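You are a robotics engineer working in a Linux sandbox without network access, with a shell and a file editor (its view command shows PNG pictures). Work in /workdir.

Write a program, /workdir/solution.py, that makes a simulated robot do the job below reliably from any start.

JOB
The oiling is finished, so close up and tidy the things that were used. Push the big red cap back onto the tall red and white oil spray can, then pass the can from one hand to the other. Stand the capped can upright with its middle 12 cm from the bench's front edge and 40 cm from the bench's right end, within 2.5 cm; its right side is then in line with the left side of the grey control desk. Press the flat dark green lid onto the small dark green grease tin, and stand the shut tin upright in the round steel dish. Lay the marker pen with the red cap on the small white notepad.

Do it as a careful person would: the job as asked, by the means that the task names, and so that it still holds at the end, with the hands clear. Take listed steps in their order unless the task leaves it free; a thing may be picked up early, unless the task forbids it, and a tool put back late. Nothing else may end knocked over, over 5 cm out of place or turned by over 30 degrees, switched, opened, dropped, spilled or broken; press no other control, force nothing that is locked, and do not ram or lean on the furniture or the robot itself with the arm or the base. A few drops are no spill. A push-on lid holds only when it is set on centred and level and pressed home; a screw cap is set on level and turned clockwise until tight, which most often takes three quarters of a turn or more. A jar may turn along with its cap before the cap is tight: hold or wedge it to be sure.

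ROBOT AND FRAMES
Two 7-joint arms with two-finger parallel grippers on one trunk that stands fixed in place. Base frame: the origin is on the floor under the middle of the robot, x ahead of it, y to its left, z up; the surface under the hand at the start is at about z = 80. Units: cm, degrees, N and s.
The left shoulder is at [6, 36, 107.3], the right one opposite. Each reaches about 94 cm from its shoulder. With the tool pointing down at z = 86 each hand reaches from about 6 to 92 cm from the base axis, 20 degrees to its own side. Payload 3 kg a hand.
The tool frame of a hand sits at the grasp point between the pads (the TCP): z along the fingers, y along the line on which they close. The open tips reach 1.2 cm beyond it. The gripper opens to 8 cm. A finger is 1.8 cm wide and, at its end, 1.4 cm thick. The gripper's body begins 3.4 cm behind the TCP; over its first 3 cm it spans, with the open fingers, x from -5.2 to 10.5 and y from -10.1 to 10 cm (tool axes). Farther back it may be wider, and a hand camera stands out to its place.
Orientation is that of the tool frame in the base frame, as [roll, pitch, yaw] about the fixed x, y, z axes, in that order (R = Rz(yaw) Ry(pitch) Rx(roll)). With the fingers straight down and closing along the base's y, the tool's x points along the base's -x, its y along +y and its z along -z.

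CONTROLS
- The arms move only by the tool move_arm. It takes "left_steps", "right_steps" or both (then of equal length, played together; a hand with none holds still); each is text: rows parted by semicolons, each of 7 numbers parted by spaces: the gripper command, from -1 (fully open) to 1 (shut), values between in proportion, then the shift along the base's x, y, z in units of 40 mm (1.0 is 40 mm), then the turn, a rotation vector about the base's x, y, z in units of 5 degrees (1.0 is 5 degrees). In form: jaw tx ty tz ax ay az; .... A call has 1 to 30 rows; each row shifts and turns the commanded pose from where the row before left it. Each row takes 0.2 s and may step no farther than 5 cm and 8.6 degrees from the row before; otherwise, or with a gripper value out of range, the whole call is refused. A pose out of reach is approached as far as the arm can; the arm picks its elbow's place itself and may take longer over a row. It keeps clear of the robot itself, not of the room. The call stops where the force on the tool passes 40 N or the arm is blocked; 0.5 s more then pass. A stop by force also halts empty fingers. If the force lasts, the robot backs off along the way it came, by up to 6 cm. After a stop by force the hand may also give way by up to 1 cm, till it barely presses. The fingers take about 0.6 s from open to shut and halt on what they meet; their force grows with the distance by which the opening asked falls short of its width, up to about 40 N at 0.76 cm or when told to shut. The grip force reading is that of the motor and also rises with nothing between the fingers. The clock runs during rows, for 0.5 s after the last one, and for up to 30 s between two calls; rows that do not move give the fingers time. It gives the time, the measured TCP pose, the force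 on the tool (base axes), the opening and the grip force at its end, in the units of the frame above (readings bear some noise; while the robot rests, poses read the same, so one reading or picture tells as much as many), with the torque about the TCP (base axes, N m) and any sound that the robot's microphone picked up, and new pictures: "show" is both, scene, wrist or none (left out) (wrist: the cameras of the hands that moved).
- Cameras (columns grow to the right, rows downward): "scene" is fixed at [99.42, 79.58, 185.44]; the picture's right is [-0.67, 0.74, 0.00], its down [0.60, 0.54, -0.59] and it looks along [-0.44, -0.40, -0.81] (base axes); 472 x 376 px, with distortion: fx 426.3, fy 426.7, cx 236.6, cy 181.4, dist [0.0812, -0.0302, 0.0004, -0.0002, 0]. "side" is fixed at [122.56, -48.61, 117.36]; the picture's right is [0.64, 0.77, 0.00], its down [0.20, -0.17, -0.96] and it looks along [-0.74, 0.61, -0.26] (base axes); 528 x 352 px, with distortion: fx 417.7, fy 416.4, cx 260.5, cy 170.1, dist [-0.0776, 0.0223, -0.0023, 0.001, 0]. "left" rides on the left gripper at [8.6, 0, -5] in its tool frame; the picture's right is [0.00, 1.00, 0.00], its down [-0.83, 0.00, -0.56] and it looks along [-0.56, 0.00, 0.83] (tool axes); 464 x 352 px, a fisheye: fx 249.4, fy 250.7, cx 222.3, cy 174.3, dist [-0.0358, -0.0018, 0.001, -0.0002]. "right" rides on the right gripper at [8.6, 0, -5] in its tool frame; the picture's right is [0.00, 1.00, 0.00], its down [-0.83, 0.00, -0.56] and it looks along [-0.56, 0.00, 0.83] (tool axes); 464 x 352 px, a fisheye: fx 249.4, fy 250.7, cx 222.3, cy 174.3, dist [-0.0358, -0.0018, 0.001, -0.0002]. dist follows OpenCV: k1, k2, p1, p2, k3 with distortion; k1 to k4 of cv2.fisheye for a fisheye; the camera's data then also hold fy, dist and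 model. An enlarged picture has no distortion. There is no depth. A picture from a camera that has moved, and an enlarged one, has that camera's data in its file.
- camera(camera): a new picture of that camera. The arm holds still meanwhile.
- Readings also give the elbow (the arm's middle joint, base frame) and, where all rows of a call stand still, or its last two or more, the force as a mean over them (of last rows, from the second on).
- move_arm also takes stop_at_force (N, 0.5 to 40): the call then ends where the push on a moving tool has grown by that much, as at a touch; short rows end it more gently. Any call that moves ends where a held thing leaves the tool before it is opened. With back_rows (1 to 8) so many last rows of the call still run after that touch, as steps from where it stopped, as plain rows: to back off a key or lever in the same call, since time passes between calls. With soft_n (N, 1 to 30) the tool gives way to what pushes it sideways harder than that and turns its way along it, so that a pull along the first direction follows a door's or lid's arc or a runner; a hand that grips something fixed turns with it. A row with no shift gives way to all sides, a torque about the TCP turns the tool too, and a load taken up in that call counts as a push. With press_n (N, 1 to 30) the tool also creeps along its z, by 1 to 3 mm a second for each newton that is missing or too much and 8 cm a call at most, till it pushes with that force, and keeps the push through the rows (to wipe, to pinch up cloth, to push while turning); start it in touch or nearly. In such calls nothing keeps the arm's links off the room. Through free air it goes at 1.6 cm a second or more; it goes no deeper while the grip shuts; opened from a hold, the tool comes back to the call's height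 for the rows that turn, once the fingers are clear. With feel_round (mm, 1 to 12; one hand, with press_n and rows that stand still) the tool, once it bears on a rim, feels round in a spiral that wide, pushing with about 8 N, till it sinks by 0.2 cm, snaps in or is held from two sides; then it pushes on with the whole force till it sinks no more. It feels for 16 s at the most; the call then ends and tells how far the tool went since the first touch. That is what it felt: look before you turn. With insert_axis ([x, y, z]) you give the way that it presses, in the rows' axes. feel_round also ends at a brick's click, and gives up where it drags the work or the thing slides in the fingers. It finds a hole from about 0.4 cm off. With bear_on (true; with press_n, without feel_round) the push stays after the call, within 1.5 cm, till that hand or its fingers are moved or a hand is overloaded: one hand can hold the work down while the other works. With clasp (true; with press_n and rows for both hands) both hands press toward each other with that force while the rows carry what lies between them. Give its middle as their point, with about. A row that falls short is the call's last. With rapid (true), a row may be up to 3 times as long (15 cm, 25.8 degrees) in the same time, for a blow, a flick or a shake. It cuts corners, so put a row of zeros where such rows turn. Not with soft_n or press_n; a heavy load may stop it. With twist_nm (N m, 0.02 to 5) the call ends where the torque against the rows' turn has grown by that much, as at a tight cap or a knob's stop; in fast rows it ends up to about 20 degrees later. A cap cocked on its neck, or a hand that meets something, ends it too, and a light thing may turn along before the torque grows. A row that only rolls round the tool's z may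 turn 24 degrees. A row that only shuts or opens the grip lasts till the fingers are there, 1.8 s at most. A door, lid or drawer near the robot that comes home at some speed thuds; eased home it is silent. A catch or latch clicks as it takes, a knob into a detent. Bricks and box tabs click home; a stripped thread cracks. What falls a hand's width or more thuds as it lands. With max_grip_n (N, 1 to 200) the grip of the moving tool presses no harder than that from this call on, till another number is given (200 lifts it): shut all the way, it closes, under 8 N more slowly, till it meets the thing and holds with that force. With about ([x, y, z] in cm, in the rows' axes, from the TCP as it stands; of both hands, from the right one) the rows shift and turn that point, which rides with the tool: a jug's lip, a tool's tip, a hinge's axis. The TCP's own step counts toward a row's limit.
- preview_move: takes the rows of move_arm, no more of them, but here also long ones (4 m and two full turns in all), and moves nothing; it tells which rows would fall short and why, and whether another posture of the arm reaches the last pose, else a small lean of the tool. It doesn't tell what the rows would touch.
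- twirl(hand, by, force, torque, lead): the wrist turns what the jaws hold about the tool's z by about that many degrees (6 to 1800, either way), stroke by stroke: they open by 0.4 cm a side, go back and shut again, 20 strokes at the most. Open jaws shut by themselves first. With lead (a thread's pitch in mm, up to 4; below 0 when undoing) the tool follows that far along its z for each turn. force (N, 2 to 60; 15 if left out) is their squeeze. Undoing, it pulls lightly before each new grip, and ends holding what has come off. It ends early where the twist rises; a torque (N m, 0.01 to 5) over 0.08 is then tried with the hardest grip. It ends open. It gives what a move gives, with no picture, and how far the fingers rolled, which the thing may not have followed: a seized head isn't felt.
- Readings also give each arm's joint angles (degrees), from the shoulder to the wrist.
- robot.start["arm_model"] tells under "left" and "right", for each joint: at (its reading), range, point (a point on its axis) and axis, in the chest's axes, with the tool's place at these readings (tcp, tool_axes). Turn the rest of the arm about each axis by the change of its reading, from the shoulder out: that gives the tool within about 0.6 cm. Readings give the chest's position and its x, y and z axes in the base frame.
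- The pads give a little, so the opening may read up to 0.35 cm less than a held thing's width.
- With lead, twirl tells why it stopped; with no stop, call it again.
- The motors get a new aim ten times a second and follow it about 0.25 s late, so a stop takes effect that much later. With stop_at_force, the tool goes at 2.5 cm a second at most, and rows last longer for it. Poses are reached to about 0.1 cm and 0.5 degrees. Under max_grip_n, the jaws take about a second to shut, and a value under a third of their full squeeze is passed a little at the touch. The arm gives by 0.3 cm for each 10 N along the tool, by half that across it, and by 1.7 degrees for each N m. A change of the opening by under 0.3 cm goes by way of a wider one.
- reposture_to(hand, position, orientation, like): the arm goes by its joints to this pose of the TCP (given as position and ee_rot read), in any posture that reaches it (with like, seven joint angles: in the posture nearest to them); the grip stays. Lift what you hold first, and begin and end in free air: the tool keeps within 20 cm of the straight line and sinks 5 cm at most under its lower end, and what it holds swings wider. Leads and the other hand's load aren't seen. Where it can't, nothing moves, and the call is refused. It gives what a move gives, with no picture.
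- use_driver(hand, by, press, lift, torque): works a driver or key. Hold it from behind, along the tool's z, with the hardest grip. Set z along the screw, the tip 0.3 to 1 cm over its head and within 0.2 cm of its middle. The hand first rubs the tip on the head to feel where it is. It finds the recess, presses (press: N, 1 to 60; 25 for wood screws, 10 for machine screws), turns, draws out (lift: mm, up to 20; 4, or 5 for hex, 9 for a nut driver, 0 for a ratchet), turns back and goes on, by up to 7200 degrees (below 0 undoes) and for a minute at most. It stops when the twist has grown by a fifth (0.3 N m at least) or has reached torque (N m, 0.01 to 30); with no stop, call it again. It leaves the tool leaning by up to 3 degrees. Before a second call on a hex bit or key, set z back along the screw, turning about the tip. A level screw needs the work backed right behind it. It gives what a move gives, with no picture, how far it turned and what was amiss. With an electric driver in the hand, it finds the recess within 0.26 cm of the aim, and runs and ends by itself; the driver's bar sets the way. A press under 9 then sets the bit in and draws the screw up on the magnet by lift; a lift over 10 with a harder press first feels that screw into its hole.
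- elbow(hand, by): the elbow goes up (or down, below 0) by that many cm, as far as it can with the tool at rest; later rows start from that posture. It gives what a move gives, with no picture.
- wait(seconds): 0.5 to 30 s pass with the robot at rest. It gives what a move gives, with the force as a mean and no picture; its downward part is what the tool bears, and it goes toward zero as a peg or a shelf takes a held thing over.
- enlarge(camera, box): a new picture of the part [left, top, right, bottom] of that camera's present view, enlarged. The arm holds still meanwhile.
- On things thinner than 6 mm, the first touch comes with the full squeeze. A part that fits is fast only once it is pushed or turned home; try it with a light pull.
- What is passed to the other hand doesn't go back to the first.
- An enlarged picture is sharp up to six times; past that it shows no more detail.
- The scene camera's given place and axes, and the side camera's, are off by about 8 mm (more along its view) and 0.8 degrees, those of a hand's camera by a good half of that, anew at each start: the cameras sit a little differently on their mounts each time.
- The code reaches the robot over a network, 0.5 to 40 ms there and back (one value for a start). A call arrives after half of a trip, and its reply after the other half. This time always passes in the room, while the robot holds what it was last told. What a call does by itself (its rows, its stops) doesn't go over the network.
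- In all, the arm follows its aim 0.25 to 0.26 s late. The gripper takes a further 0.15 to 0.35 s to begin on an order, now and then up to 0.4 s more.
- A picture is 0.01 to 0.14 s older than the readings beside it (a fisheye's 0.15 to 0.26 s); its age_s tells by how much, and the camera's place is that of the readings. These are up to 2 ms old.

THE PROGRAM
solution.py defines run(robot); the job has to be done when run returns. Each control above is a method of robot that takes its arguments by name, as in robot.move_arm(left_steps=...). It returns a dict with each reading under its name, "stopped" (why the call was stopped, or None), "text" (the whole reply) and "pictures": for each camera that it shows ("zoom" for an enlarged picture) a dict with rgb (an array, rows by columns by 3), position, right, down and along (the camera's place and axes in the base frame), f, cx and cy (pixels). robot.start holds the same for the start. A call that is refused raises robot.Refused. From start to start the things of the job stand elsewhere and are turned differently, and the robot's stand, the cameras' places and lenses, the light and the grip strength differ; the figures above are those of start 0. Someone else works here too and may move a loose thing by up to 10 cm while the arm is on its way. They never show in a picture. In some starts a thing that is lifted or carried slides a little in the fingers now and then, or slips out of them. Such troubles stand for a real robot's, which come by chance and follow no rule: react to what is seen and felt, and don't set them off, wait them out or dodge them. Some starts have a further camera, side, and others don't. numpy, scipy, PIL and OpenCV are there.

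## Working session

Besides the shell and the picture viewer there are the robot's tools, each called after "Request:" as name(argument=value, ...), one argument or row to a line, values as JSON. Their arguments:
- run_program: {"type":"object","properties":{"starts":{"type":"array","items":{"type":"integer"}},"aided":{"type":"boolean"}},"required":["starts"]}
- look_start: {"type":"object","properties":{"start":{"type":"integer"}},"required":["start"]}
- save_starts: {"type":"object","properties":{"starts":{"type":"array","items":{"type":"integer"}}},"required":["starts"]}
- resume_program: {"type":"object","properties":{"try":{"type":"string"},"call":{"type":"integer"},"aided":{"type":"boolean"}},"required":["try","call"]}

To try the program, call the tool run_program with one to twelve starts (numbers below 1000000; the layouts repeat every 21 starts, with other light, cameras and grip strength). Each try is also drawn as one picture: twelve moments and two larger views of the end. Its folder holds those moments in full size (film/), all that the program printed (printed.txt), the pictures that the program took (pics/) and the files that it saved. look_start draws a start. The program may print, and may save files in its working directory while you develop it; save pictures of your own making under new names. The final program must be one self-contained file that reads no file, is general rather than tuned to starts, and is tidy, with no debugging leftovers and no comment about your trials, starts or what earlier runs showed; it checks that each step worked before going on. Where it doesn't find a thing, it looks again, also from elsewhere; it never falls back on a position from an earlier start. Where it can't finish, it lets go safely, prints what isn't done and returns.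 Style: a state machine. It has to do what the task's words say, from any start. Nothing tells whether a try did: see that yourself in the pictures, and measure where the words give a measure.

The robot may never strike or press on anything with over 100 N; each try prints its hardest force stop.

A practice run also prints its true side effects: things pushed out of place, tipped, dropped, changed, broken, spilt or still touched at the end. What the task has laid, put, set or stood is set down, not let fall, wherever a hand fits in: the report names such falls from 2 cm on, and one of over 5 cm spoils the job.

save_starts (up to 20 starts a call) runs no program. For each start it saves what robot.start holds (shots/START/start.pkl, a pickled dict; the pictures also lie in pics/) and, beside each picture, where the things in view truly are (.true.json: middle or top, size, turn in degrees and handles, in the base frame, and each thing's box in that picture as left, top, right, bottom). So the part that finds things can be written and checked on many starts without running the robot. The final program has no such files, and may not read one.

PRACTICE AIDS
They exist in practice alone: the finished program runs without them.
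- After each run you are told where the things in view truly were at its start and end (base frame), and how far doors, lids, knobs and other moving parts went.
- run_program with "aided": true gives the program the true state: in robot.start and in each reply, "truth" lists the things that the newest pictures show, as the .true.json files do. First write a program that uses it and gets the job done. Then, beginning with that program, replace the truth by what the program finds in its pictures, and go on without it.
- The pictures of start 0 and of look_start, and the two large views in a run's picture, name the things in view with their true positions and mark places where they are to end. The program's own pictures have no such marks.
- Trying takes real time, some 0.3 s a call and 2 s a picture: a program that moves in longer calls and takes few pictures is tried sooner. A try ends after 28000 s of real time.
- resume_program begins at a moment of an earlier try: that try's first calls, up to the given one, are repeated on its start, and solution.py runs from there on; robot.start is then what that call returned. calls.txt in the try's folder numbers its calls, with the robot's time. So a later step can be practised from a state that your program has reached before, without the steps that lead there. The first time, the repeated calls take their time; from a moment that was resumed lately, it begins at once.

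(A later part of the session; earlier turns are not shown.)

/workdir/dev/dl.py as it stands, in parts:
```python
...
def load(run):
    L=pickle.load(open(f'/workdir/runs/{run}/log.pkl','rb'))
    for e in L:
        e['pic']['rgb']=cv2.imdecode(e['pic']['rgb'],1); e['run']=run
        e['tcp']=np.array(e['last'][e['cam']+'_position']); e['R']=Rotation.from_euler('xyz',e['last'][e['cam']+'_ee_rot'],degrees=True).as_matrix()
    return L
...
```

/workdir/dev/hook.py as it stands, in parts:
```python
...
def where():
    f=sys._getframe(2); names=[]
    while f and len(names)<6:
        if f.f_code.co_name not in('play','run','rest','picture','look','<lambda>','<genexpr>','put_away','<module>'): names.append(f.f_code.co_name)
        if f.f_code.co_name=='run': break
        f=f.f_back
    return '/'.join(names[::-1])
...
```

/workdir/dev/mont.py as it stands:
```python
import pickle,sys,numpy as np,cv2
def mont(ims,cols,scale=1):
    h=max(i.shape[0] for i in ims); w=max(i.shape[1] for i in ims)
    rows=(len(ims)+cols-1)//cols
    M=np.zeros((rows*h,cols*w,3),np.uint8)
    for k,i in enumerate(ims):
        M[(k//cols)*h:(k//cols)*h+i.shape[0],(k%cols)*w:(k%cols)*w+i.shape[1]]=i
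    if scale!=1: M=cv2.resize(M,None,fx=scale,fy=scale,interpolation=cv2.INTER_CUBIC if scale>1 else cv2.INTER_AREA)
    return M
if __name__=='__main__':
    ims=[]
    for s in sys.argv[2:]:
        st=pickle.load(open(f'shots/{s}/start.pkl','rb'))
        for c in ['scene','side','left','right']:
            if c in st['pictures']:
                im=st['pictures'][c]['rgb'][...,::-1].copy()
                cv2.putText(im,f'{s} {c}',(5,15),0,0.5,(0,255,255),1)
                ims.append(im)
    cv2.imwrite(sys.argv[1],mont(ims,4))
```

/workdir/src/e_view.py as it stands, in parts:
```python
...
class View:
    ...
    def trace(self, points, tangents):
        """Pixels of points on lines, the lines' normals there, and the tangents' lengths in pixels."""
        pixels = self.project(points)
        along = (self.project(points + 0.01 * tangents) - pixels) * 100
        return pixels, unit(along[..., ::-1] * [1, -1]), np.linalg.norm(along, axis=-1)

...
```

Request:
run_program(
  starts=[7,13,20],
  aided=true,
)

```text
start 7: the program ran to its end; ended at 354 s after 172 calls; force stops 1, the hardest at 40 N; side effects: none; picture: runs/037_start7/film.png
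truly, at the start (base frame, cm): penetrating oil can middle [76.0, 20.3, 88.1], turned -167.0 degrees; front of the bench top [63.2, 35.0, 80.0], turned -90.0 degrees; grease tin middle [75.8, 3.9, 82.5], turned -118.0 degrees; parts dish top [59.1, 14.4, 81.4], turned 123.0 degrees; marker pen middle [73.5, -20.4, 80.9], turned 80.0 degrees; pad of test records middle [56.1, -20.3, 80.4], turned 30.0 degrees; lid middle [70.0, 35.0, 82.3], turned -90.0 degrees; steel parts dish middle [59.1, 14.4, 82.1], turned 123.0 degrees; grease tin lid middle [72.0, -7.0, 80.5], turned -90.0 degrees
truly, at the end (base frame, cm): penetrating oil can middle [76.0, 20.3, 88.1], turned -167.0 degrees; front of the bench top [63.2, 35.0, 80.0], turned -90.0 degrees; grease tin middle [75.8, 3.9, 82.5], turned -118.0 degrees; parts dish top [59.1, 14.4, 81.4], turned 123.0 degrees; marker pen middle [73.5, -20.4, 80.9], turned 80.0 degrees; pad of test records middle [56.1, -20.3, 80.4], turned 30.0 degrees; lid middle [70.0, 35.0, 82.3], turned -90.0 degrees; grease tin lid middle [63.9, -35.5, 80.5], turned -108.0 degrees; steel parts dish middle [59.1, 14.4, 82.1], turned 123.0 degrees; red disc part middle [96.1, 39.5, 83.9], turned -90.0 degrees
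truly, parts that move: spring feeder slide slides from 0 (shut) to 66 (open) mm: 0 at the start, 0 to 0 on the way, 0 at the end; parts scale tare button slides from 0 (shut) to 2 (open) mm: -0 at the start, -0 to -0 on the way, -0 at the end
  decide 1 call 25 lid [72.1 -7.1] upturned False true [72.0, -7.0, 80.5] 0
turn_over: the right arm fell short of its aim: stopped in row 3 (right hand): the force on the tool passed its limit at 40 N (the readings are from after the stop); the commanded pose is now the measured one
   at call 48
draw_back: the right arm fell short of its aim: stopped in row 2 (right hand): the arm was blocked; the commanded pose is now the measured one
  decide 2 call 65 lid [ 64.2 -32. ] upturned True true [64.0, -32.0, 80.5] 180
  decide 3 call 99 lid [ 66.3 -33.3] upturned False true [66.1, -33.4, 80.5] 0
  decide 4 call 132 lid [ 66.2 -35.4] upturned True true [66.0, -35.4, 80.5] 180
turn_over: the right arm fell short of its aim: stopped in row 3 (right hand): the arm was blocked; the commanded pose is now the measured one
   at call 155
draw_back: the right arm fell short of its aim: stopped in row 2 (right hand): the arm was blocked (hand on something outside); the commanded pose is now the measured one
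  decide 5 call 172 lid [ 64.1 -35.5] upturned False true [63.9, -35.5, 80.5] 0

start 13: the program ran to its end; ended at 338 s after 190 calls; force stops 1, the hardest at 40 N; side effects: none; picture: runs/037_start13/film.png
truly, at the start (base frame, cm): penetrating oil can middle [70.5, 14.3, 88.1], turned 140.0 degrees; front of the bench top [58.2, 30.0, 80.0], turned -90.0 degrees; grease tin middle [55.9, -0.7, 82.5], turned -100.0 degrees; parts dish top [52.3, 14.3, 81.4], turned 148.0 degrees; marker pen middle [68.0, -26.0, 80.9], turned -90.0 degrees; pad of test records middle [52.1, -23.8, 80.4], turned -160.0 degrees; lid middle [65.0, 30.0, 82.3], turned -90.0 degrees; steel parts dish middle [52.3, 14.3, 82.1], turned 148.0 degrees; end cap middle [81.5, -25.6, 82.9], turned -50.0 degrees; end cap middle [81.7, -30.7, 82.9], turned -10.0 degrees; grease tin lid middle [67.0, -12.0, 80.5], turned -90.0 degrees; end cap middle [81.7, -20.7, 82.9], turned -90.0 degrees; tray of finished cylinders middle [79.2, -25.5, 80.6], turned -90.0 degrees; finished cylinder middle [81.5, -25.6, 81.5], turned -50.0 degrees; finished cylinder middle [81.7, -30.7, 81.5], turned -10.0 degrees; finished cylinder middle [81.7, -20.7, 81.5], turned -90.0 degrees
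truly, at the end (base frame, cm): penetrating oil can middle [70.5, 14.3, 88.1], turned 140.0 degrees; front of the bench top [58.2, 30.0, 80.0], turned -90.0 degrees; grease tin middle [55.9, -0.7, 82.5], turned -100.0 degrees; parts dish top [52.3, 14.3, 81.4], turned 148.0 degrees; marker pen middle [68.0, -26.0, 80.9], turned -90.0 degrees; pad of test records middle [52.1, -23.8, 80.4], turned -160.0 degrees; grease tin lid middle [48.6, -39.2, 80.5], turned 143.0 degrees; reject tray middle [79.2, -42.0, 80.6], turned -90.0 degrees; lid middle [65.0, 30.0, 82.3], turned -90.0 degrees; end cap middle [81.7, -30.7, 82.9], turned -10.0 degrees; tray of finished cylinders middle [79.2, -25.5, 80.6], turned -90.0 degrees; finished cylinder middle [81.7, -30.7, 81.5], turned -10.0 degrees; end cap middle [81.5, -25.6, 82.9], turned -50.0 degrees; finished cylinder middle [81.5, -25.6, 81.5], turned -50.0 degrees; end cap middle [81.7, -20.7, 82.9], turned -90.0 degrees; finished cylinder middle [81.7, -20.7, 81.5], turned -90.0 degrees
truly, parts that move: spring feeder slide slides from 0 (shut) to 66 (open) mm: 0 at the start, 0 to 0 on the way, 0 at the end; parts scale tare button slides from 0 (shut) to 2 (open) mm: -0 at the start, -0 to -0 on the way, -0 at the end
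  decide 1 call 25 lid [ 66.6 -12.2] upturned False true [67.0, -12.0, 80.5] 0
turn_over: the right arm fell short of its aim: stopped in row 4 (right hand): the arm was blocked; the commanded pose is now the measured one
   at call 48
draw_back: the right arm fell short of its aim: stopped in row 2 (right hand): the arm was blocked (hand on something outside); the commanded pose is now the measured one
  decide 2 call 66 lid [ 58.9 -34.5] upturned True true [58.8, -34.3, 80.5] 180
turn_over: the right arm fell short of its aim: stopped in row 4 (right hand): the force on the tool passed its limit at 40 N (the readings are from after the stop); the commanded pose is now the measured one
   at call 88
draw_back: the right arm fell short of its aim: stopped in row 2 (right hand): the arm was blocked (hand on something outside); the commanded pose is now the measured one
  decide 3 call 105 lid [ 58.3 -33.2] upturned False true [58.1, -33.0, 80.5] 0
  decide 4 call 140 lid [ 50.4 -44.6] upturned True true [50.2, -44.4, 80.5] 180
turn_over: the right arm fell short of its aim: out of reach
   at call 166
draw_back: the right arm fell short of its aim: out of reach
survey: the right arm fell short of its aim: out of reach
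   at call 175
draw_back: the right arm fell short of its aim: out of reach
survey: the right arm fell short of its aim: out of reach
   at call 184
draw_back: the right arm fell short of its aim: out of reach
Not done: push the cap onto the can; pass the can to the other hand; stand the can in its place; press the lid onto the tin; stand the tin in the dish; lay the pen on the notepad

start 20: the program ran to its end; ended at 346 s after 171 calls; force stops 0; side effects: none; picture: runs/037_start20/film.png
truly, at the start (base frame, cm): penetrating oil can middle [75.6, 26.8, 88.1], turned -137.0 degrees; front of the bench top [63.2, 40.0, 80.0], turned -90.0 degrees; grease tin middle [74.6, 15.9, 82.5], turned 82.0 degrees; parts dish top [58.1, 22.5, 81.4], turned -15.0 degrees; marker pen middle [72.8, -13.3, 80.9], turned -101.0 degrees; pad of test records middle [61.2, -13.0, 80.4], turned -133.0 degrees; lid middle [70.0, 40.0, 82.3], turned -90.0 degrees; steel parts dish middle [58.1, 22.5, 82.1], turned -15.0 degrees; grease tin lid middle [72.0, -2.0, 80.5], turned -90.0 degrees; end cap middle [86.7, -10.7, 82.9], turned -90.0 degrees; end cap middle [86.5, -15.6, 82.9], turned -50.0 degrees
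truly, at the end (base frame, cm): penetrating oil can middle [75.6, 26.8, 88.1], turned -137.0 degrees; front of the bench top [63.2, 40.0, 80.0], turned -90.0 degrees; grease tin middle [74.6, 15.9, 82.5], turned 82.0 degrees; parts dish top [58.1, 22.5, 81.4], turned -15.0 degrees; marker pen middle [72.8, -13.3, 80.9], turned -101.0 degrees; pad of test records middle [61.2, -13.0, 80.4], turned -133.0 degrees; lid middle [70.0, 40.0, 82.3], turned -90.0 degrees; steel parts dish middle [58.1, 22.5, 82.1], turned -15.0 degrees; upper coils middle [97.0, 26.3, 92.9], slid to 0.0 (shut 0.0, open 0.8); grease tin lid middle [68.9, -32.6, 80.5], turned -51.0 degrees; red disc part middle [96.1, 44.5, 83.9], turned -90.0 degrees
truly, parts that move: upper coils slides from 0 (shut) to 8 (open) mm: 0 at the start, 0 to 0 on the way, 0 at the end; spring feeder slide slides from 0 (shut) to 66 (open) mm: 0 at the start, 0 to 0 on the way, 0 at the end; parts scale tare button slides from 0 (shut) to 2 (open) mm: -0 at the start, -0 to -0 on the way, -0 at the end
  decide 1 call 26 lid [72.  -2.2] upturned False true [72.0, -2.0, 80.5] 0
  decide 2 call 64 lid [ 68.5 -27.7] upturned True true [68.8, -28.0, 80.5] 180
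  decide 3 call 100 lid [ 68.5 -30.3] upturned False true [68.8, -30.6, 80.5] 0
  decide 4 call 136 lid [ 68.4 -30.6] upturned True true [68.6, -30.9, 80.5] 180
  decide 5 call 171 lid [ 68.7 -32.3] upturned False true [68.9, -32.6, 80.5] 0
```

```bash
cd /workdir; awk '$1>=42 && $1<=54' runs/037_start7/trace.txt | cut -c1-260 | sed -E 's/ T\[[^]]*\]//'; echo; awk '$1>=44 && $1<=49' runs/037_start13/trace.txt | cut -c1-260| sed -E 's/ T\[[^]]*\]//'; echo;  awk '$1>=162 && $1<=176' runs/037_start13/trace.txt | cut -c1-200| sed -E 's/ T\[[^]]*\]//'
```

```text
42 t84.8 turn_over/travel/move r n4  -> [63.3, -30.76, 91.57] [179.9, 24.2, 140.2] w4.61 F[-0.7, -0.1, 0.1] j[71, 29, -61, 133, 16, 19, 42]  
43 t88.7 turn_over/move r n17  -> [63.35, -30.8, 91.55] [-152.6, -89.7, 82.2] w4.61 F[-1.2, 0.5, 0.4] j[1, 52, -21, 87, 74, 122, 34]  
44 t89.4 turn_over/descend/move r n1  -> [63.37, -30.81, 91.25] [-154.2, -89.5, 83.9] w4.61 F[-1.0, 0.2, 0.1] j[1, 52, -21, 87, 74, 122, 33]  
45 t91.3 turn_over/descend/feel r n7 {'stop_at_force': 5.0} -> [63.32, -30.76, 87.94] [-156.8, -89.5, 86.5] w4.61 F[0.3, -0.6, 0.2] j[0, 56, -20, 84, 74, 121, 32]  
46 t92.4 turn_over/let_go/set_opening r n1  -> [63.32, -30.76, 87.93] [-156.3, -89.5, 86.0] w6.91 F[0.09, 0.3, 0.1] j[0, 56, -20, 84, 74, 121, 32]  
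47 t93.9 turn_over/withdraw/move r n5  -> [65.72, -37.29, 88.33] [-164.6, -89.3, 94.3] w6.91 F[-0.1, 0.4, -0.3] j[-7, 64, -21, 71, 74, 127, 36]  
48 t94.9 turn_over/withdraw/move r n5  -> [66.44, -39.16, 91.84] [-155.4, -89.3, 85.0] w6.91 F[-0.4, 0.4, -0.9] j[-9, 62, -21, 68, 74, 129, 40] stopped in row 3 (right hand): the force on the tool passed its limit at 40 N (the readings ar
49 t95.6 draw_back/draw_back/halt l n1  -> [41.92, 46.11, 109.96] [-180.0, 0.0, 179.9] w8.03 F[0.23, 0.02, 0.12] j[-9, -32, -6, 146, -4, 67, -13]  {'the right wrist leant on something, up to 14 N': ''}
50 t96.3 draw_back/draw_back/halt r n1  -> [66.47, -39.15, 91.87] [-157.0, -89.4, 86.5] w6.91 F[0.02, -0.18, 0.05] j[-9, 62, -20, 68, 74, 129, 40]  {'the right wrist leant on something, up to 12 N': ''}
51 t97.4 draw_back/draw_back/set_opening r n1  -> [66.47, -39.15, 91.87] [-160.0, -89.4, 89.5] w7.99 F[-0.08, 0.15, 0.12] j[-9, 62, -20, 68, 74, 129, 40]  {'the right wrist leant on something, up to 12 N': ''}
52 t99.0 draw_back/draw_back/withdraw/move r n5  -> [65.24, -39.33, 91.94] [-124.2, -89.6, 54.0] w7.99 F[-0.7, -0.6, -0.7] j[-9, 60, -21, 72, 73, 130, 38] stopped in row 2 (right hand): the arm was blocked {'the right wrist leant on somethi
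53 t103.3 survey/look_round/travel/move r n18  -> [62.63, -30.87, 113.39] [-179.9, -26.0, -179.9] w7.99 F[0.2, -0.7, -0.2] j[26, 22, -28, 79, 10, 107, -2]  {'hardest press of base, trunk or arm so far': '42 N'}
54 t104.0 survey/look_round r n1  -> [62.61, -30.84, 113.41] [-179.9, -25.9, 180.0] w7.99 F[-0.01, -0.03, 0.24] j[26, 22, -28, 79, 10, 107, -1]  {'hardest press of base, trunk or arm so far': '42 N'}

44 t91.7 turn_over/descend/move r n1  -> [58.03, -33.07, 91.64] [162.2, -89.8, 127.8] w4.62 F[0.3, 0.2, 0.1] j[1, 46, -23, 98, 68, 123, 26]  
45 t93.8 turn_over/descend/feel r n8 {'stop_at_force': 5.0} -> [58.03, -33.18, 87.74] [170.7, -89.7, 119.2] w4.62 F[-0.5, -0.4, 0.6] j[1, 52, -23, 95, 69, 122, 24]  
46 t95.0 turn_over/let_go/set_opening r n1  -> [58.05, -33.18, 87.74] [173.0, -89.7, 117.0] w6.88 F[-0.27, 0.0, 0.17] j[1, 52, -23, 95, 69, 122, 24]  
47 t96.5 turn_over/withdraw/move r n5  -> [60.26, -39.93, 88.18] [-176.7, -89.7, 106.7] w6.88 F[-0.4, -0.3, -0.4] j[-7, 58, -23, 83, 67, 128, 27]  
48 t97.7 turn_over/withdraw/move r n5  -> [61.45, -43.16, 94.46] [-170.1, -89.7, 100.0] w6.88 F[-0.6, 0.6, -0.9] j[-9, 54, -24, 79, 68, 133, 33] stopped in row 4 (right hand): the arm was blocked {'the right wrist leant on something, up t
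49 t98.4 draw_back/draw_back/halt l n1  -> [41.99, 45.87, 109.95] [179.9, -0.3, 180.0] w8.02 F[0.08, 0.08, -0.07] j[-9, -32, -6, 146, -4, 67, -12]  {'the right wrist leant on something, up to 4 N': ''}

162 t315.7 turn_over/descend/feel r n8 {'stop_at_force': 5.0} -> [48.77, -39.4, 87.81] [179.1, 15.1, 137.7] w4.61 F[0.5, 0.2, 0.2] j[156, -20, -146, 130, 135, -31, -92]  
163 t316.8 turn_over/let_go/set_opening r n1  -> [48.77, -39.4, 87.81] [179.1, 15.1, 137.7] w6.94 F[0.13, 0.13, 0.03] j[156, -20, -146, 130, 135, -31, -92]  
164 t318.1 turn_over/withdraw/move r n6  -> [47.88, -38.8, 91.49] [179.4, 15.3, 137.8] w6.94 F[-0.3, 0.3, 0.2] j[163, -13, -155, 129, 148, -33, -105]  {'right hand out of reach, a
165 t318.8 turn_over/withdraw/move r n3  -> [47.71, -38.84, 91.82] [179.4, 15.2, 137.8] w6.94 F[0.2, -0.4, 0.1] j[163, -12, -155, 129, 149, -33, -106]  {'right hand out of reach, a
166 t319.6 turn_over/withdraw/move r n3  -> [47.65, -38.78, 92.11] [178.9, 15.3, 138.2] w6.94 F[-0.6, -0.7, -0.3] j[162, -12, -154, 129, 150, -33, -107]  {'right hand out of reach, 
167 t320.3 draw_back/draw_back/halt l n1  -> [41.88, 45.96, 109.8] [-179.9, 0.0, 180.0] w8.02 F[-0.15, -0.06, -0.31] j[-20, -33, 4, 146, 2, 66, -18]  
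168 t321.0 draw_back/draw_back/halt r n1  -> [47.65, -38.78, 92.12] [178.8, 15.3, 138.2] w6.94 F[0.01, 0.03, 0.12] j[162, -12, -154, 129, 150, -33, -107]  
169 t322.1 draw_back/draw_back/set_opening r n1  -> [47.66, -38.78, 92.12] [178.8, 15.3, 138.2] w8.01 F[0.01, 0.16, -0.06] j[162, -12, -154, 129, 150, -33, -107]  
170 t322.9 draw_back/draw_back/withdraw/move r n5  -> [47.51, -38.76, 92.39] [178.9, 15.8, 138.2] w8.01 F[0.3, 0.3, -0.1] j[162, -11, -154, 130, 150, -33, -106]  {'right hand out o
171 t323.6 draw_back/draw_back/withdraw/move r n5  -> [47.35, -38.77, 92.65] [178.9, 15.8, 138.2] w8.01 F[0.2, -0.1, -1.3] j[161, -10, -154, 130, 150, -33, -107]  {'right hand out o
172 t324.5 draw_back/draw_back/withdraw/move r n5  -> [47.4, -38.61, 93.91] [178.4, 16.8, 138.6] w8.01 F[0.0, 0.2, -0.3] j[160, -8, -152, 130, 151, -33, -108]  {'right hand out of
173 t325.8 survey/look_round/travel/park/move r n12  -> [47.28, -38.68, 94.25] [178.5, 17.3, 138.6] w8.01 F[-0.3, -1.4, -0.2] j[160, -8, -152, 130, 151, -33, -108]  {'right hand ou
174 t326.5 survey/look_round/travel/park/move r n7  -> [46.85, -39.09, 94.86] [178.5, 16.9, 141.1] w8.01 F[0.4, -1.2, -0.4] j[157, -6, -151, 131, 154, -33, -115]  {'right hand out
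175 t327.2 survey/look_round/travel/park/move r n7  -> [46.73, -39.23, 95.06] [178.5, 17.0, 141.7] w8.01 F[-0.3, -0.2, -0.2] j[157, -6, -151, 131, 155, -33, -117]  {'right hand out 
176 t327.9 draw_back/draw_back/halt l n1  -> [41.88, 45.96, 109.8] [-179.9, 0.0, 180.0] w8.02 F[-0.11, -0.02, 0.45] j[-20, -33, 4, 146, 2, 66, -18]  
```

View /workdir/runs/037_start13/film.png

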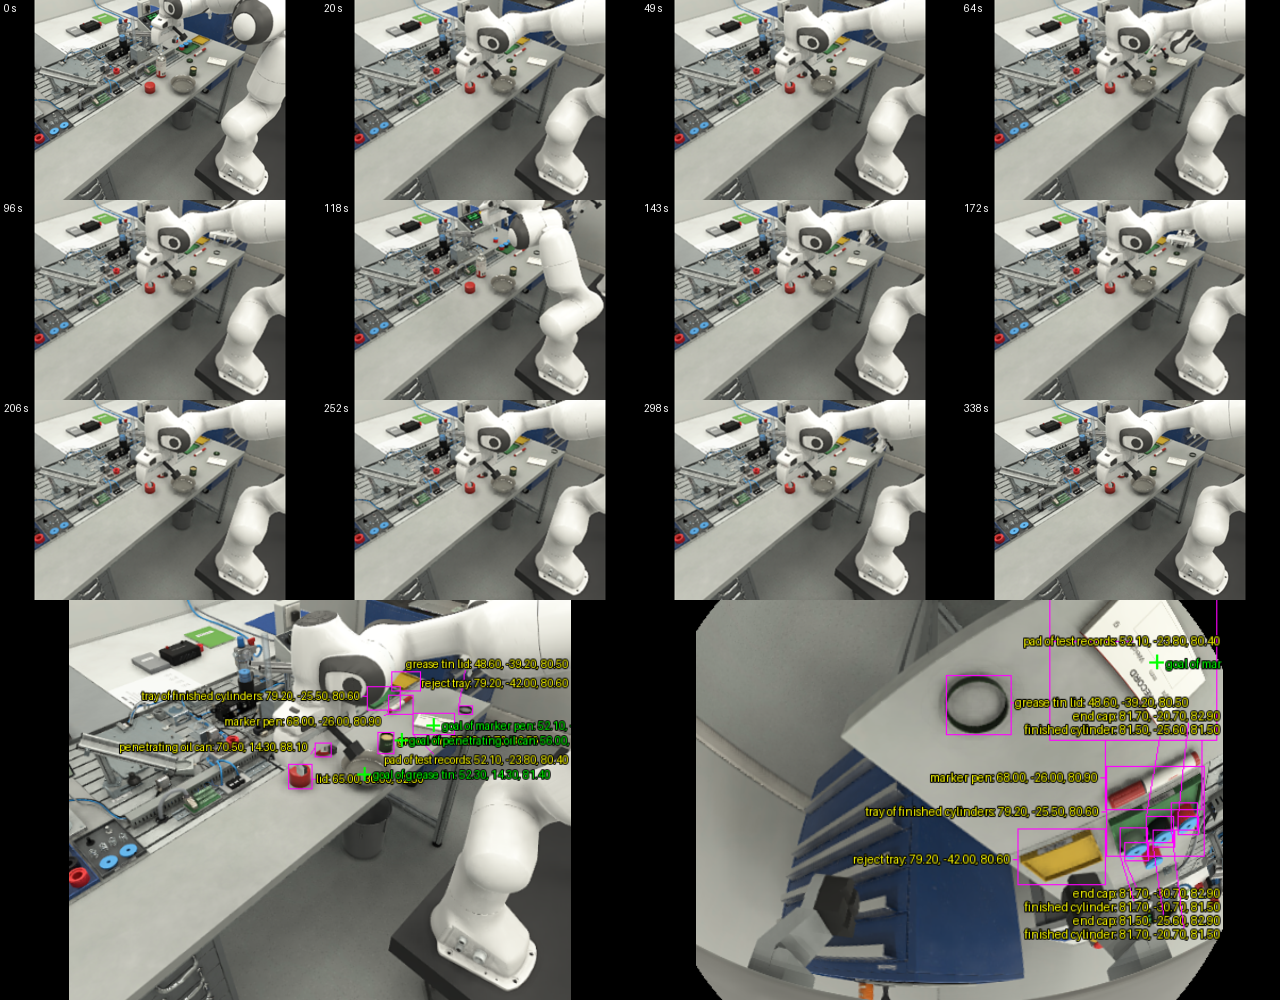

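```bash
cd /workdir; awk '$1>=141 && $1<=162' runs/037_start13/trace.txt | sed -E 's/ T\[[^]]*\]//; s/ F\[[^]]*\]//' | cut -c1-210; python3 - <<'E'
import cv2,numpy as np,json,pickle
st=pickle.load(open('/workdir/shots/0/start.pkl','rb'))
ims=[]
for c in ('scene','right'):
    ims.append(cv2.resize(st['pictures'][c]['rgb'][...,::-1],None,fx=1.4,fy=1.4))
import sys; sys.path.insert(0,'/workdir/dev')
from mont import mont
cv2.imwrite('/workdir/dev/b.png',mont(ims,2))
E
```

```text
141 t279.2 turn_over/pick/travel/park/move l n9  -> [41.85, 45.99, 109.8] [-179.8, 0.2, -180.0] w8.02 j[-20, -33, 4, 146, 3, 66, -18]  
142 t281.4 turn_over/pick/travel/move r n8  -> [50.34, -44.66, 101.08] [180.0, 23.8, -149.8] w6.88 j[127, 22, -140, 150, 51, 40, -82]  
143 t282.1 turn_over/pick/travel/descend/move r n1  -> [50.35, -44.77, 101.11] [179.7, 23.9, -150.2] w6.88 j[127, 22, -141, 150, 51, 41, -82]  
144 t287.4 turn_over/pick/travel/descend/feel r n24 {'stop_at_force': 5.0} -> [50.42, -44.55, 89.52] [179.7, 23.9, -150.2] w6.88 j[124, 0, -132, 152, 59, 17, -94]  
145 t288.4 turn_over/pick/travel/descend/feel r n2 {'stop_at_force': 5.0} -> [50.4, -44.61, 88.53] [179.7, 23.9, -150.2] w6.88 j[123, -3, -132, 152, 60, 14, -96]  
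146 t289.1 turn_over/pick/look_again r n1  -> [50.39, -44.61, 88.52] [179.7, 23.9, -150.2] w6.88 j[123, -3, -132, 152, 60, 15, -96]  
147 pic right turn_over/pick/look_again
147   seen lid [ 0.04 -0.03] tilt 180 UPTURNED missing []
148 t289.9 turn_over/pick/descend/move r n1  -> [50.23, -44.46, 88.51] [179.7, 23.9, -150.2] w6.88 j[123, -3, -131, 152, 60, 15, -96]  
149 t291.8 turn_over/pick/descend/feel r n7 {'stop_at_force': 5.0} -> [50.34, -44.51, 85.14] [179.7, 23.9, -150.2] w6.88 j[127, -12, -135, 150, 65, 8, -103]  
150 t292.6 turn_over/pick/look_again r n1  -> [50.33, -44.5, 85.13] [179.7, 23.9, -150.2] w6.88 j[127, -12, -135, 150, 65, 8, -103]  
151 pic right turn_over/pick/look_again
151   seen lid [ 0.01 -0.03] tilt 180 UPTURNED missing []
152 t293.4 turn_over/pick/settle r n1  -> [50.19, -44.47, 85.03] [-179.7, 24.1, -150.0] w6.88 j[127, -12, -134, 150, 67, 7, -105]  
153 t295.9 turn_over/pick/feel r n10 {'stop_at_force': 5.0} -> [50.28, -44.44, 81.71] [-179.8, 24.1, -149.9] w6.88 j[125, -22, -132, 146, 74, -1, -116]  
154 t297.5 turn_over/pick/close/set_opening r n1  -> [50.25, -44.49, 81.72] [-179.8, 24.1, -150.0] w4.61 j[125, -22, -132, 147, 74, -1, -115]  
154   route lid 5.1s (50 -44 h0.0) (50 -44 h0.0) (50 -44 h2.0) (49 -39 h2.0) (49 -39 h10.1) (49 -39 h10.1) (49 -39 h10.1)
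155 t308.6 turn_over/travel/move r n22  -> [49.21, -39.31, 91.95] [179.9, 23.9, 140.0] w4.61 j[154, -13, -139, 135, 123, -33, -78]  
156 t309.5 turn_over/move r n17  -> [49.13, -39.35, 91.75] [179.5, 17.4, 138.2] w4.61 j[164, -14, -155, 128, 144, -33, -101]  {'right hand out of reach, approached as far as the arm can': 'row 2 (row 2: joint 1
157 t310.2 turn_over/move r n16  -> [49.04, -39.37, 91.68] [178.9, 16.4, 138.0] w4.61 j[162, -14, -154, 127, 146, -33, -104]  {'right hand out of reach, approached as far as the arm can': 'row 1 (row 1: joint 1
158 t311.0 turn_over/move r n16  -> [49.01, -39.39, 91.55] [178.9, 15.7, 137.7] w4.61 j[161, -14, -154, 127, 147, -33, -105]  {'right hand out of reach, approached as far as the arm can': 'row 1 (row 1: joint 1
159 t311.7 turn_over/descend/move r n16  -> [48.95, -39.45, 91.55] [178.3, 14.9, 137.4] w4.61 j[163, -14, -157, 126, 151, -32, -109]  {'right hand out of reach, approached as far as the arm can': 'row 1 (row 1:
160 t312.8 turn_over/descend/move r n18  -> [48.95, -39.43, 91.5] [179.2, 15.6, 137.7] w4.61 j[165, -14, -158, 127, 149, -33, -107]  {'right hand out of reach, approached as far as the arm can': 'row 3 (row 3: 
161 t313.6 turn_over/descend/move r n16  -> [48.78, -39.43, 91.43] [179.1, 15.1, 137.7] w4.61 j[164, -14, -157, 127, 150, -33, -108]  {'right hand out of reach, approached as far as the arm can': 'row 1 (row 1:
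162 t315.7 turn_over/descend/feel r n8 {'stop_at_force': 5.0} -> [48.77, -39.4, 87.81] [179.1, 15.1, 137.7] w4.61 j[156, -20, -146, 130, 135, -31, -92]  
```

View /workdir/dev/b.png

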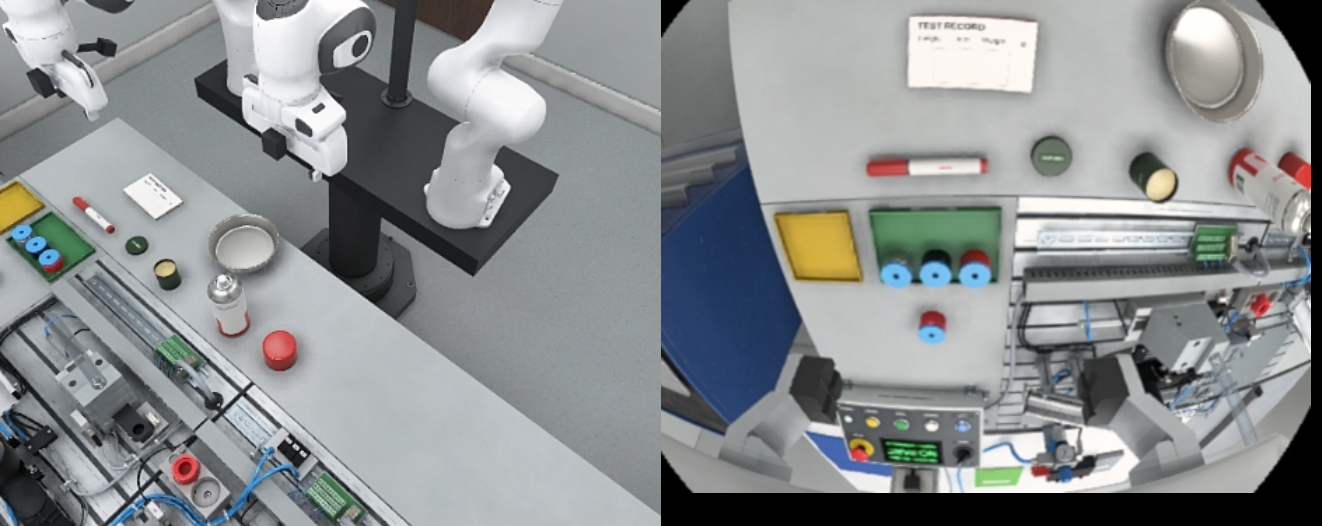

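```bash
cd /workdir; python3 - <<'E'
import re,glob
for f in sorted(glob.glob('runs/0[2-3]*/trace.txt')):
    worst={}
    for l in open(f):
        m=re.search(r' ([lr]) n\d+ .* j\[([^]]*)\]',l)
        if m:
            j=eval(m[2]); 
            if abs(j[0])>85 and m[1] not in worst: worst[m[1]]=(l.split()[0],l.split()[2][-40:],j)
    if worst: print(f[5:-10],worst)
import pickle,cv2,numpy as np,sys
sys.path.insert(0,'dev'); from mont import mont
L=pickle.load(open('runs/037_start13/log.pkl','rb')); ims=[]
for e in L:
    if e['cam']=='right' and e['pic']['position'][1]<-36 and e['box'][0]==75:
        im=cv2.imdecode(e['pic']['rgb'],1)[...,::-1].copy(); cv2.putText(im,str(e['n']),(5,15),0,.5,(0,255,255),1); ims.append(im); print(e['n'],np.round(e['pic']['position']),np.round(e['pic']['along'],2))
cv2.imwrite('dev/b.png',mont(ims[:6],3))
E
```

```text
020_start7 {'r': ('198', 'survey/look_round/travel/move', (139, -36, -115, 78, -22, 110, 23)), 'l': ('205', 'survey/look_round/travel/move', (-140, -50, 124, 47, 48, 122, 21))}
022_start58 {'r': ('242', 'lay_pen/pick/travel/move', (135, -37, -119, 97, -35, 68, 26))}
022_start60 {'l': ('135', 'pass_can/park/move', (-134, 52, 131, 143, -37, 80, 18))}
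024_start1 {'l': ('281', 'survey/look_round/travel/move/_move_arm', (-134, -50, 126, 46, 41, 115, 11)), 'r': ('484', 'survey/look_round/travel/move/_move_arm', (147, -45, -120, 59, -30, 118, 18))}
024_start10 {'l': ('445', 'survey/look_round/travel/move/_move_arm', (-136, -48, 121, 53, 39, 122, 0)), 'r': ('492', 'survey/look_round/travel/move/_move_arm', (142, -37, -114, 77, -22, 110, 28))}
024_start11 {'r': ('178', 'survey/look_round/travel/move/_move_arm', (150, -45, -119, 59, -29, 118, 22)), 'l': ('187', 'survey/look_round/travel/move/_move_arm', (-129, -44, 122, 60, 37, 110, 4))}
024_start4 {'r': ('199', 'survey/look_round/travel/move/_move_arm', (117, -30, -101, 93, -21, 106, 19))}
024_start5 {'l': ('176', 'survey/look_round/travel/move/_move_arm', (-141, -51, 126, 44, 49, 123, 23))}
024_start6 {'r': ('319', 'survey/look_round/travel/move/_move_arm', (87, 82, -109, 115, 84, 99, 119))}
024_start9 {'r': ('345', 'make_room/pick/travel/move/_move_arm', (128, -25, -107, 116, -28, 59, -12)), 'l': ('385', 'review/look_round/travel/move/_move_arm', (-138, -48, 124, 50, 47, 121, 21))}
025_start11 {'r': ('287', 'review/look_round/travel/park/move', (123, 40, -145, 145, 24, 72, -37))}
026_start10 {'l': ('139', 'ey/look_round/travel/park/move/_move_arm', (-141, 48, 135, 144, -32, 76, 14))}
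026_start4 {'l': ('137', 'ey/look_round/travel/park/move/_move_arm', (-140, 48, 135, 144, -33, 77, 14))}
027_start1 {'r': ('453', 'survey/look_round/travel/move/_move_arm', (146, -46, -117, 59, -32, 119, 18)), 'l': ('491', 'ey/look_round/travel/park/move/_move_arm', (-140, 48, 134, 144, -33, 76, 14))}
027_start10 {'l': ('296', 'review/look_round/travel/move/_move_arm', (-136, -45, 124, 56, 36, 120, 0))}
027_start11 {'l': ('106', 'survey/look_round/travel/move/_move_arm', (-127, -43, 121, 62, 37, 110, 4)), 'r': ('249', 'survey/look_round/travel/move/_move_arm', (143, -45, -118, 61, -34, 110, 15))}
027_start9 {'l': ('221', 'shut_tin/pick/descend/feel/_move_arm', (-87, -52, 117, 117, 61, 54, 70))}
028_start16 {'r': ('170', 'cap_can/pick/travel/park/move/_move_arm', (113, 45, -137, 144, 31, 75, -42))}
028_start18 {'r': ('155', 'survey/look_round/travel/move/_move_arm', (156, -48, -119, 56, -29, 118, 27)), 'l': ('178', 'survey/look_round/travel/move/_move_arm', (-129, -42, 119, 65, 35, 109, -1))}
029_start2 {'l': ('228', 'lay_pen/pick/travel/park/move', (-138, 50, 133, 143, -35, 78, 16))}
029_start7 {'l': ('153', 'shut_tin/pick/travel/move', (-90, -36, 101, 113, 40, 65, 39))}
034_start16 {'r': ('232', 'lay_pen/pick/travel/move', (136, -36, -120, 97, -34, 68, 25))}
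035_start16 {'l': ('411', 'k_round/look_round/travel/move/_inj_play', (-130, -45, 121, 58, 38, 111, 4))}
035_start20 {'r': ('325', 'k_round/look_round/travel/move/_inj_play', (142, -38, -112, 77, -22, 110, 29)), 'l': ('333', 'k_round/look_round/travel/move/_inj_play', (-137, -46, 123, 54, 37, 121, 0))}
035_start3 {'l': ('280', 'k_round/look_round/travel/move/_inj_play', (-141, -50, 122, 46, 41, 124, 2))}
037_start13 {'r': ('81', 'turn_over/travel/move', (90, 41, -77, 140, 56, 23, 8))}
037_start20 {'r': ('139', 'turn_over/pick/travel/move', (108, -44, -99, 120, -52, 39, 5))}
037_start7 {'r': ('101', 'turn_over/pick/travel/move', (101, -37, -98, 126, -45, 34, -1))}
3 [ 52. -38. 122.] [ 0.24  0.   -0.97]
15 [ 52. -36. 121.] [ 0.14 -0.   -0.99]
55 [ 52. -36. 122.] [ 0.14 -0.   -0.99]
74 [ 50. -39.  89.] [ 0.74  0.42 -0.52]
78 [ 50. -39.  86.] [ 0.74  0.42 -0.52]
95 [ 52. -36. 122.] [ 0.14  0.   -0.99]
112 [ 51. -40.  90.] [ 0.6   0.6  -0.53]
116 [ 51. -40.  86.] [ 0.6   0.6  -0.53]
130 [ 52. -36. 122.] [ 0.14 -0.   -0.99]
147 [ 42. -50.  90.] [ 0.74  0.42 -0.53]
151 [ 42. -49.  86.] [ 0.74  0.42 -0.53]
```

View /workdir/dev/b.png

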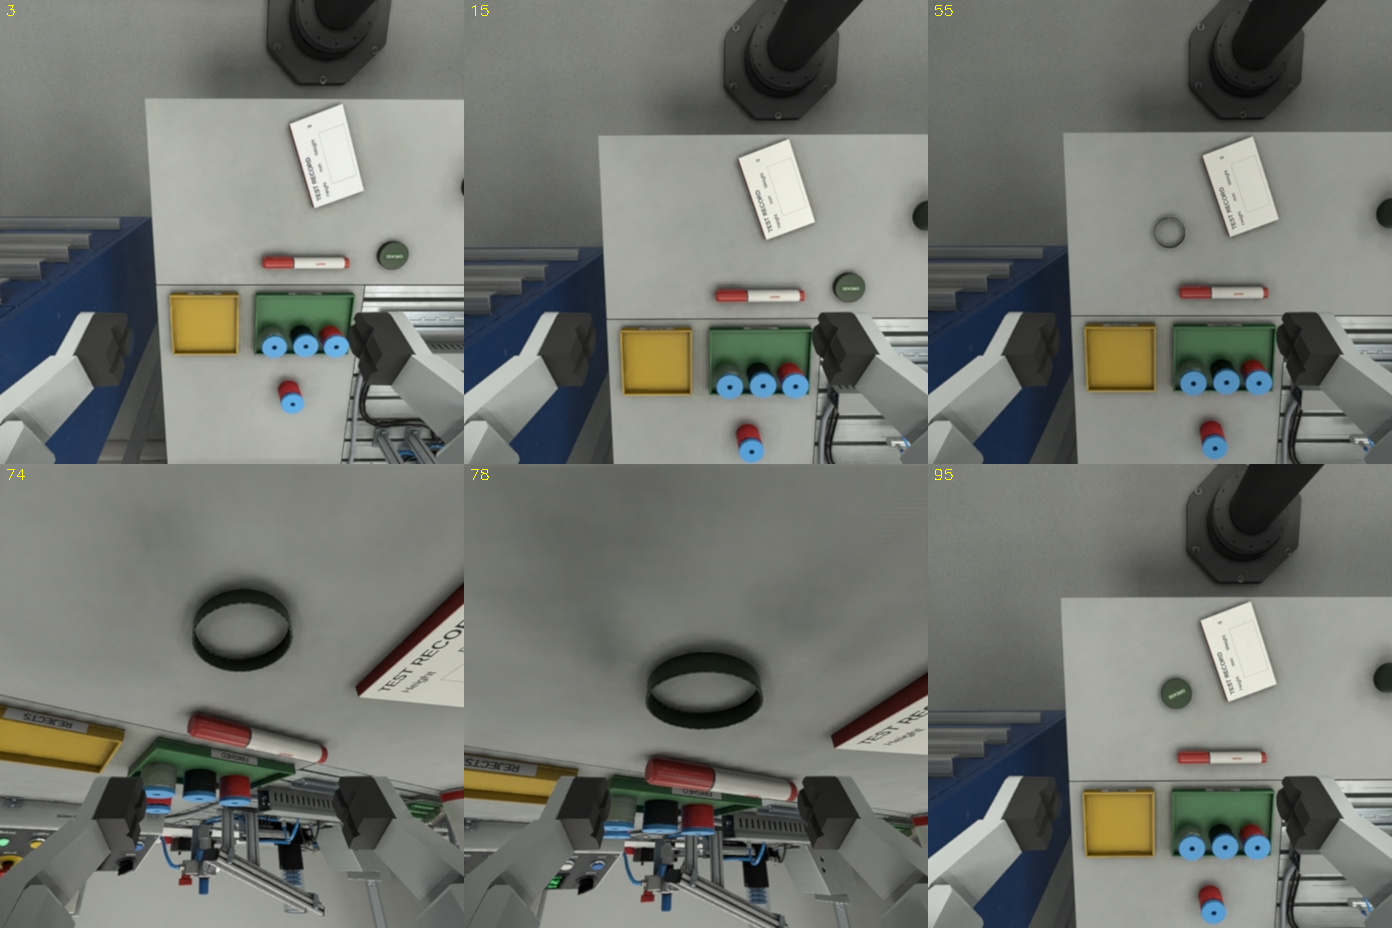

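```bash
cd /workdir; python3 - <<'E'
import re,glob
for run,h in (('034_start16','r'),('029_start2','l')):
  last=None; print(run)
  for l in open(f'runs/{run}/trace.txt'):
    m=re.search(r' ([lr]) n\d+ .*-> (\[[^]]*\]).* j\[([^]]*)\]',l)
    if m and m[1]==h:
        j=eval(m[3])
        if last is None or max(abs(a-b) for a,b in zip(j[:3],last[:3]))>14: print('  ',l.split()[0],l.split()[2][-28:],[round(v) for v in eval(m[2])],j); last=j
import pickle,cv2,numpy as np
# cabinet edge bearings
for run in ('037_start13','037_start7','037_start20','035_start16'):
    L=pickle.load(open(f'runs/{run}/log.pkl','rb')); e=L[0]; p=e['pic']; b=L[-1]['bench']
    im=cv2.imdecode(p['rgb'],1).astype(float); blue=(im[...,2]>im[...,0]*1.8)&(im[...,2]>30)
    out=[]
    for u in (5,30,60):
        v=np.where(blue[:,u])[0]
        if len(v):
            runs=np.split(v,np.where(np.diff(v)>2)[0]+1); v=max(runs,key=len)[0]
            d=np.array(p['along'])+(u-p['cx'])/p['f']*np.array(p['right'])+(v-p['cy'])/p['f']*np.array(p['down'])
            out.append((round(d[0]/-d[1],3),round(d[2]/d[1],2)))
    print(run,np.round([p['position'][0]-b['x'],p['position'][1]-b['y'],p['position'][2]],1),out)
E
```

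```text
034_start16
   1 survey/measure_bench/move [59, -38, 114] (3, 8, -6, 95, 0, 96, -3)
   5 ey/measure_bench/travel/move [58, -25, 102] (9, 26, 0, 88, 6, 105, 8)
   8 asure_bench/travel/park/move [42, -46, 110] (-2, -34, -12, 146, -7, 67, -10)
   13 urvey/look_round/travel/move [68, -31, 113] (6, 34, -3, 58, 3, 114, 3)
   19 /look_round/travel/park/move [42, -46, 110] (6, -35, -19, 146, -11, 68, -6)
   27 make_room/pick/travel/move [78, -18, 101] (19, 40, -7, 68, 5, 71, -78)
   41 make_room/put/travel/move [75, -31, 84] (25, 44, -25, 93, 24, 47, -10)
   47 ap_can/pick/travel/park/move [42, -46, 110] (21, -39, -32, 146, -21, 70, 3)
   66 urvey/look_round/travel/move [68, -31, 113] (22, 36, -29, 59, 15, 115, -4)
   72 /look_round/travel/park/move [42, -46, 110] (30, -42, -39, 144, -26, 73, 7)
   131 pass_can/travel/move [56, -18, 101] (41, 1, -35, 148, 124, 67, 26)
   135 pass_can/move [62, -10, 92] (46, 27, -30, 135, 149, 79, 22)
   145 stand_can/withdraw/move [56, -17, 102] (45, -1, -37, 149, 133, 67, 22)
   148 shut_tin/pick/travel/move [68, -12, 102] (35, 57, -35, 43, 29, 117, 0)
   149 shut_tin/pick/travel/move [77, -7, 101] (27, 52, -18, 51, 29, 85, -109)
   164 shut_tin/bring/travel/move [76, 8, 94] (51, 60, -34, 57, 35, 55, -14)
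   207 ow_tin/pick/travel/park/move [42, -46, 110] (44, -50, -48, 143, -36, 78, 16)
   232 lay_pen/pick/travel/move [71, -31, 101] (136, -36, -120, 97, -34, 68, 25)
   242 lay_pen/pick/feel [71, -31, 81] (144, -52, -134, 100, -48, 51, 32)
   256 eview/look_round/travel/move [59, -7, 112] (150, -31, -108, 91, -22, 87, 44)
   259 /look_round/travel/park/move [42, -46, 110] (53, -60, -53, 142, -44, 86, 24)
029_start2
   4 asure_bench/travel/park/move [42, 46, 110] (-5, -33, -9, 146, -5, 67, -11)
   9 ey/measure_bench/travel/move [53, 53, 102] (-6, 20, -11, 99, -8, 100, -16)
   12 /look_round/travel/park/move [42, 46, 110] (-5, -33, -9, 146, -6, 67, -10)
   20 urvey/look_round/travel/move [67, 18, 113] (11, 38, 6, 52, 4, 115, 17)
   23 urvey/look_round/travel/move [67, 42, 113] (-4, 31, 0, 62, -2, 112, -5)
   26 e_room/pick/travel/park/move [42, 46, 110] (-10, -32, -5, 146, -3, 66, -13)
   45 cap_can/pick/travel/move [70, 39, 101] (-3, 20, 0, 101, 0, 59, -18)
   55 cap_can/pick/feel [70, 40, 82] (-3, 36, 0, 106, 0, 38, -18)
   57 cap_can/bring/travel/move [65, 28, 95] (5, 16, 2, 117, -1, 48, -7)
   71 cap_can/creep [74, 24, 98] (8, 31, 3, 89, -2, 60, -4)
   98 /look_round/travel/park/move [42, 46, 110] (-12, -33, -4, 146, -2, 66, -14)
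   106 urvey/look_round/travel/move [67, 18, 113] (7, 38, 13, 52, 0, 115, 19)
   109 urvey/look_round/travel/move [67, 42, 113] (-9, 31, 6, 63, -5, 112, -4)
   121 pass_can/travel/move [68, 4, 105] (5, 30, 30, 83, -15, 71, -58)
   132 pass_can/park/move [42, 46, 110] (-32, -34, 14, 146, 9, 67, -23)
   177 stow_tin/pick/travel/move [74, 6, 101] (2, 44, 34, 68, -24, 74, 20)
   190 stow_tin/bring/travel/move [72, 16, 87] (-13, 45, 36, 92, -32, 53, -8)
   195 /look_round/travel/park/move [42, 46, 110] (-43, -36, 24, 146, 15, 69, -29)
   203 urvey/look_round/travel/move [67, 18, 113] (-8, 44, 44, 51, -18, 117, 28)
   206 urvey/look_round/travel/move [67, 42, 113] (-30, 37, 41, 61, -21, 115, 6)
   209 stow_tin/pick/travel/move [75, 12, 101] (-12, 45, 46, 74, -31, 74, 19)
   220 stow_tin/bring/travel/move [64, 17, 92] (-32, 36, 56, 110, -38, 54, -8)
   228 ay_pen/pick/travel/park/move [42, 46, 110] (-138, 50, 133, 143, -35, 78, 16)
   255 eview/look_round/travel/move [67, 18, 113] (-142, -47, 129, 48, 36, 122, 3)
   261 finish/park/move [42, 46, 110] (-65, -45, 41, 145, 29, 74, -41)
037_start13 [  8.2  11.9 121.7] [(np.float64(0.617), np.float64(1.13)), (np.float64(0.602), np.float64(1.3)), (np.float64(0.599), np.float64(1.56))]
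037_start7 [  3.2   6.9 121.5] [(np.float64(0.769), np.float64(1.07)), (np.float64(0.862), np.float64(1.21)), (np.float64(0.844), np.float64(1.48))]
037_start20 [  3.9   1.7 121.6] [(np.float64(0.752), np.float64(1.09)), (np.float64(0.947), np.float64(1.21)), (np.float64(1.529), np.float64(1.32))]
035_start16 [ -1.7   7.2 121.7] [(np.float64(0.895), np.float64(1.06)), (np.float64(0.835), np.float64(1.24)), (np.float64(1.463), np.float64(1.34))]
```

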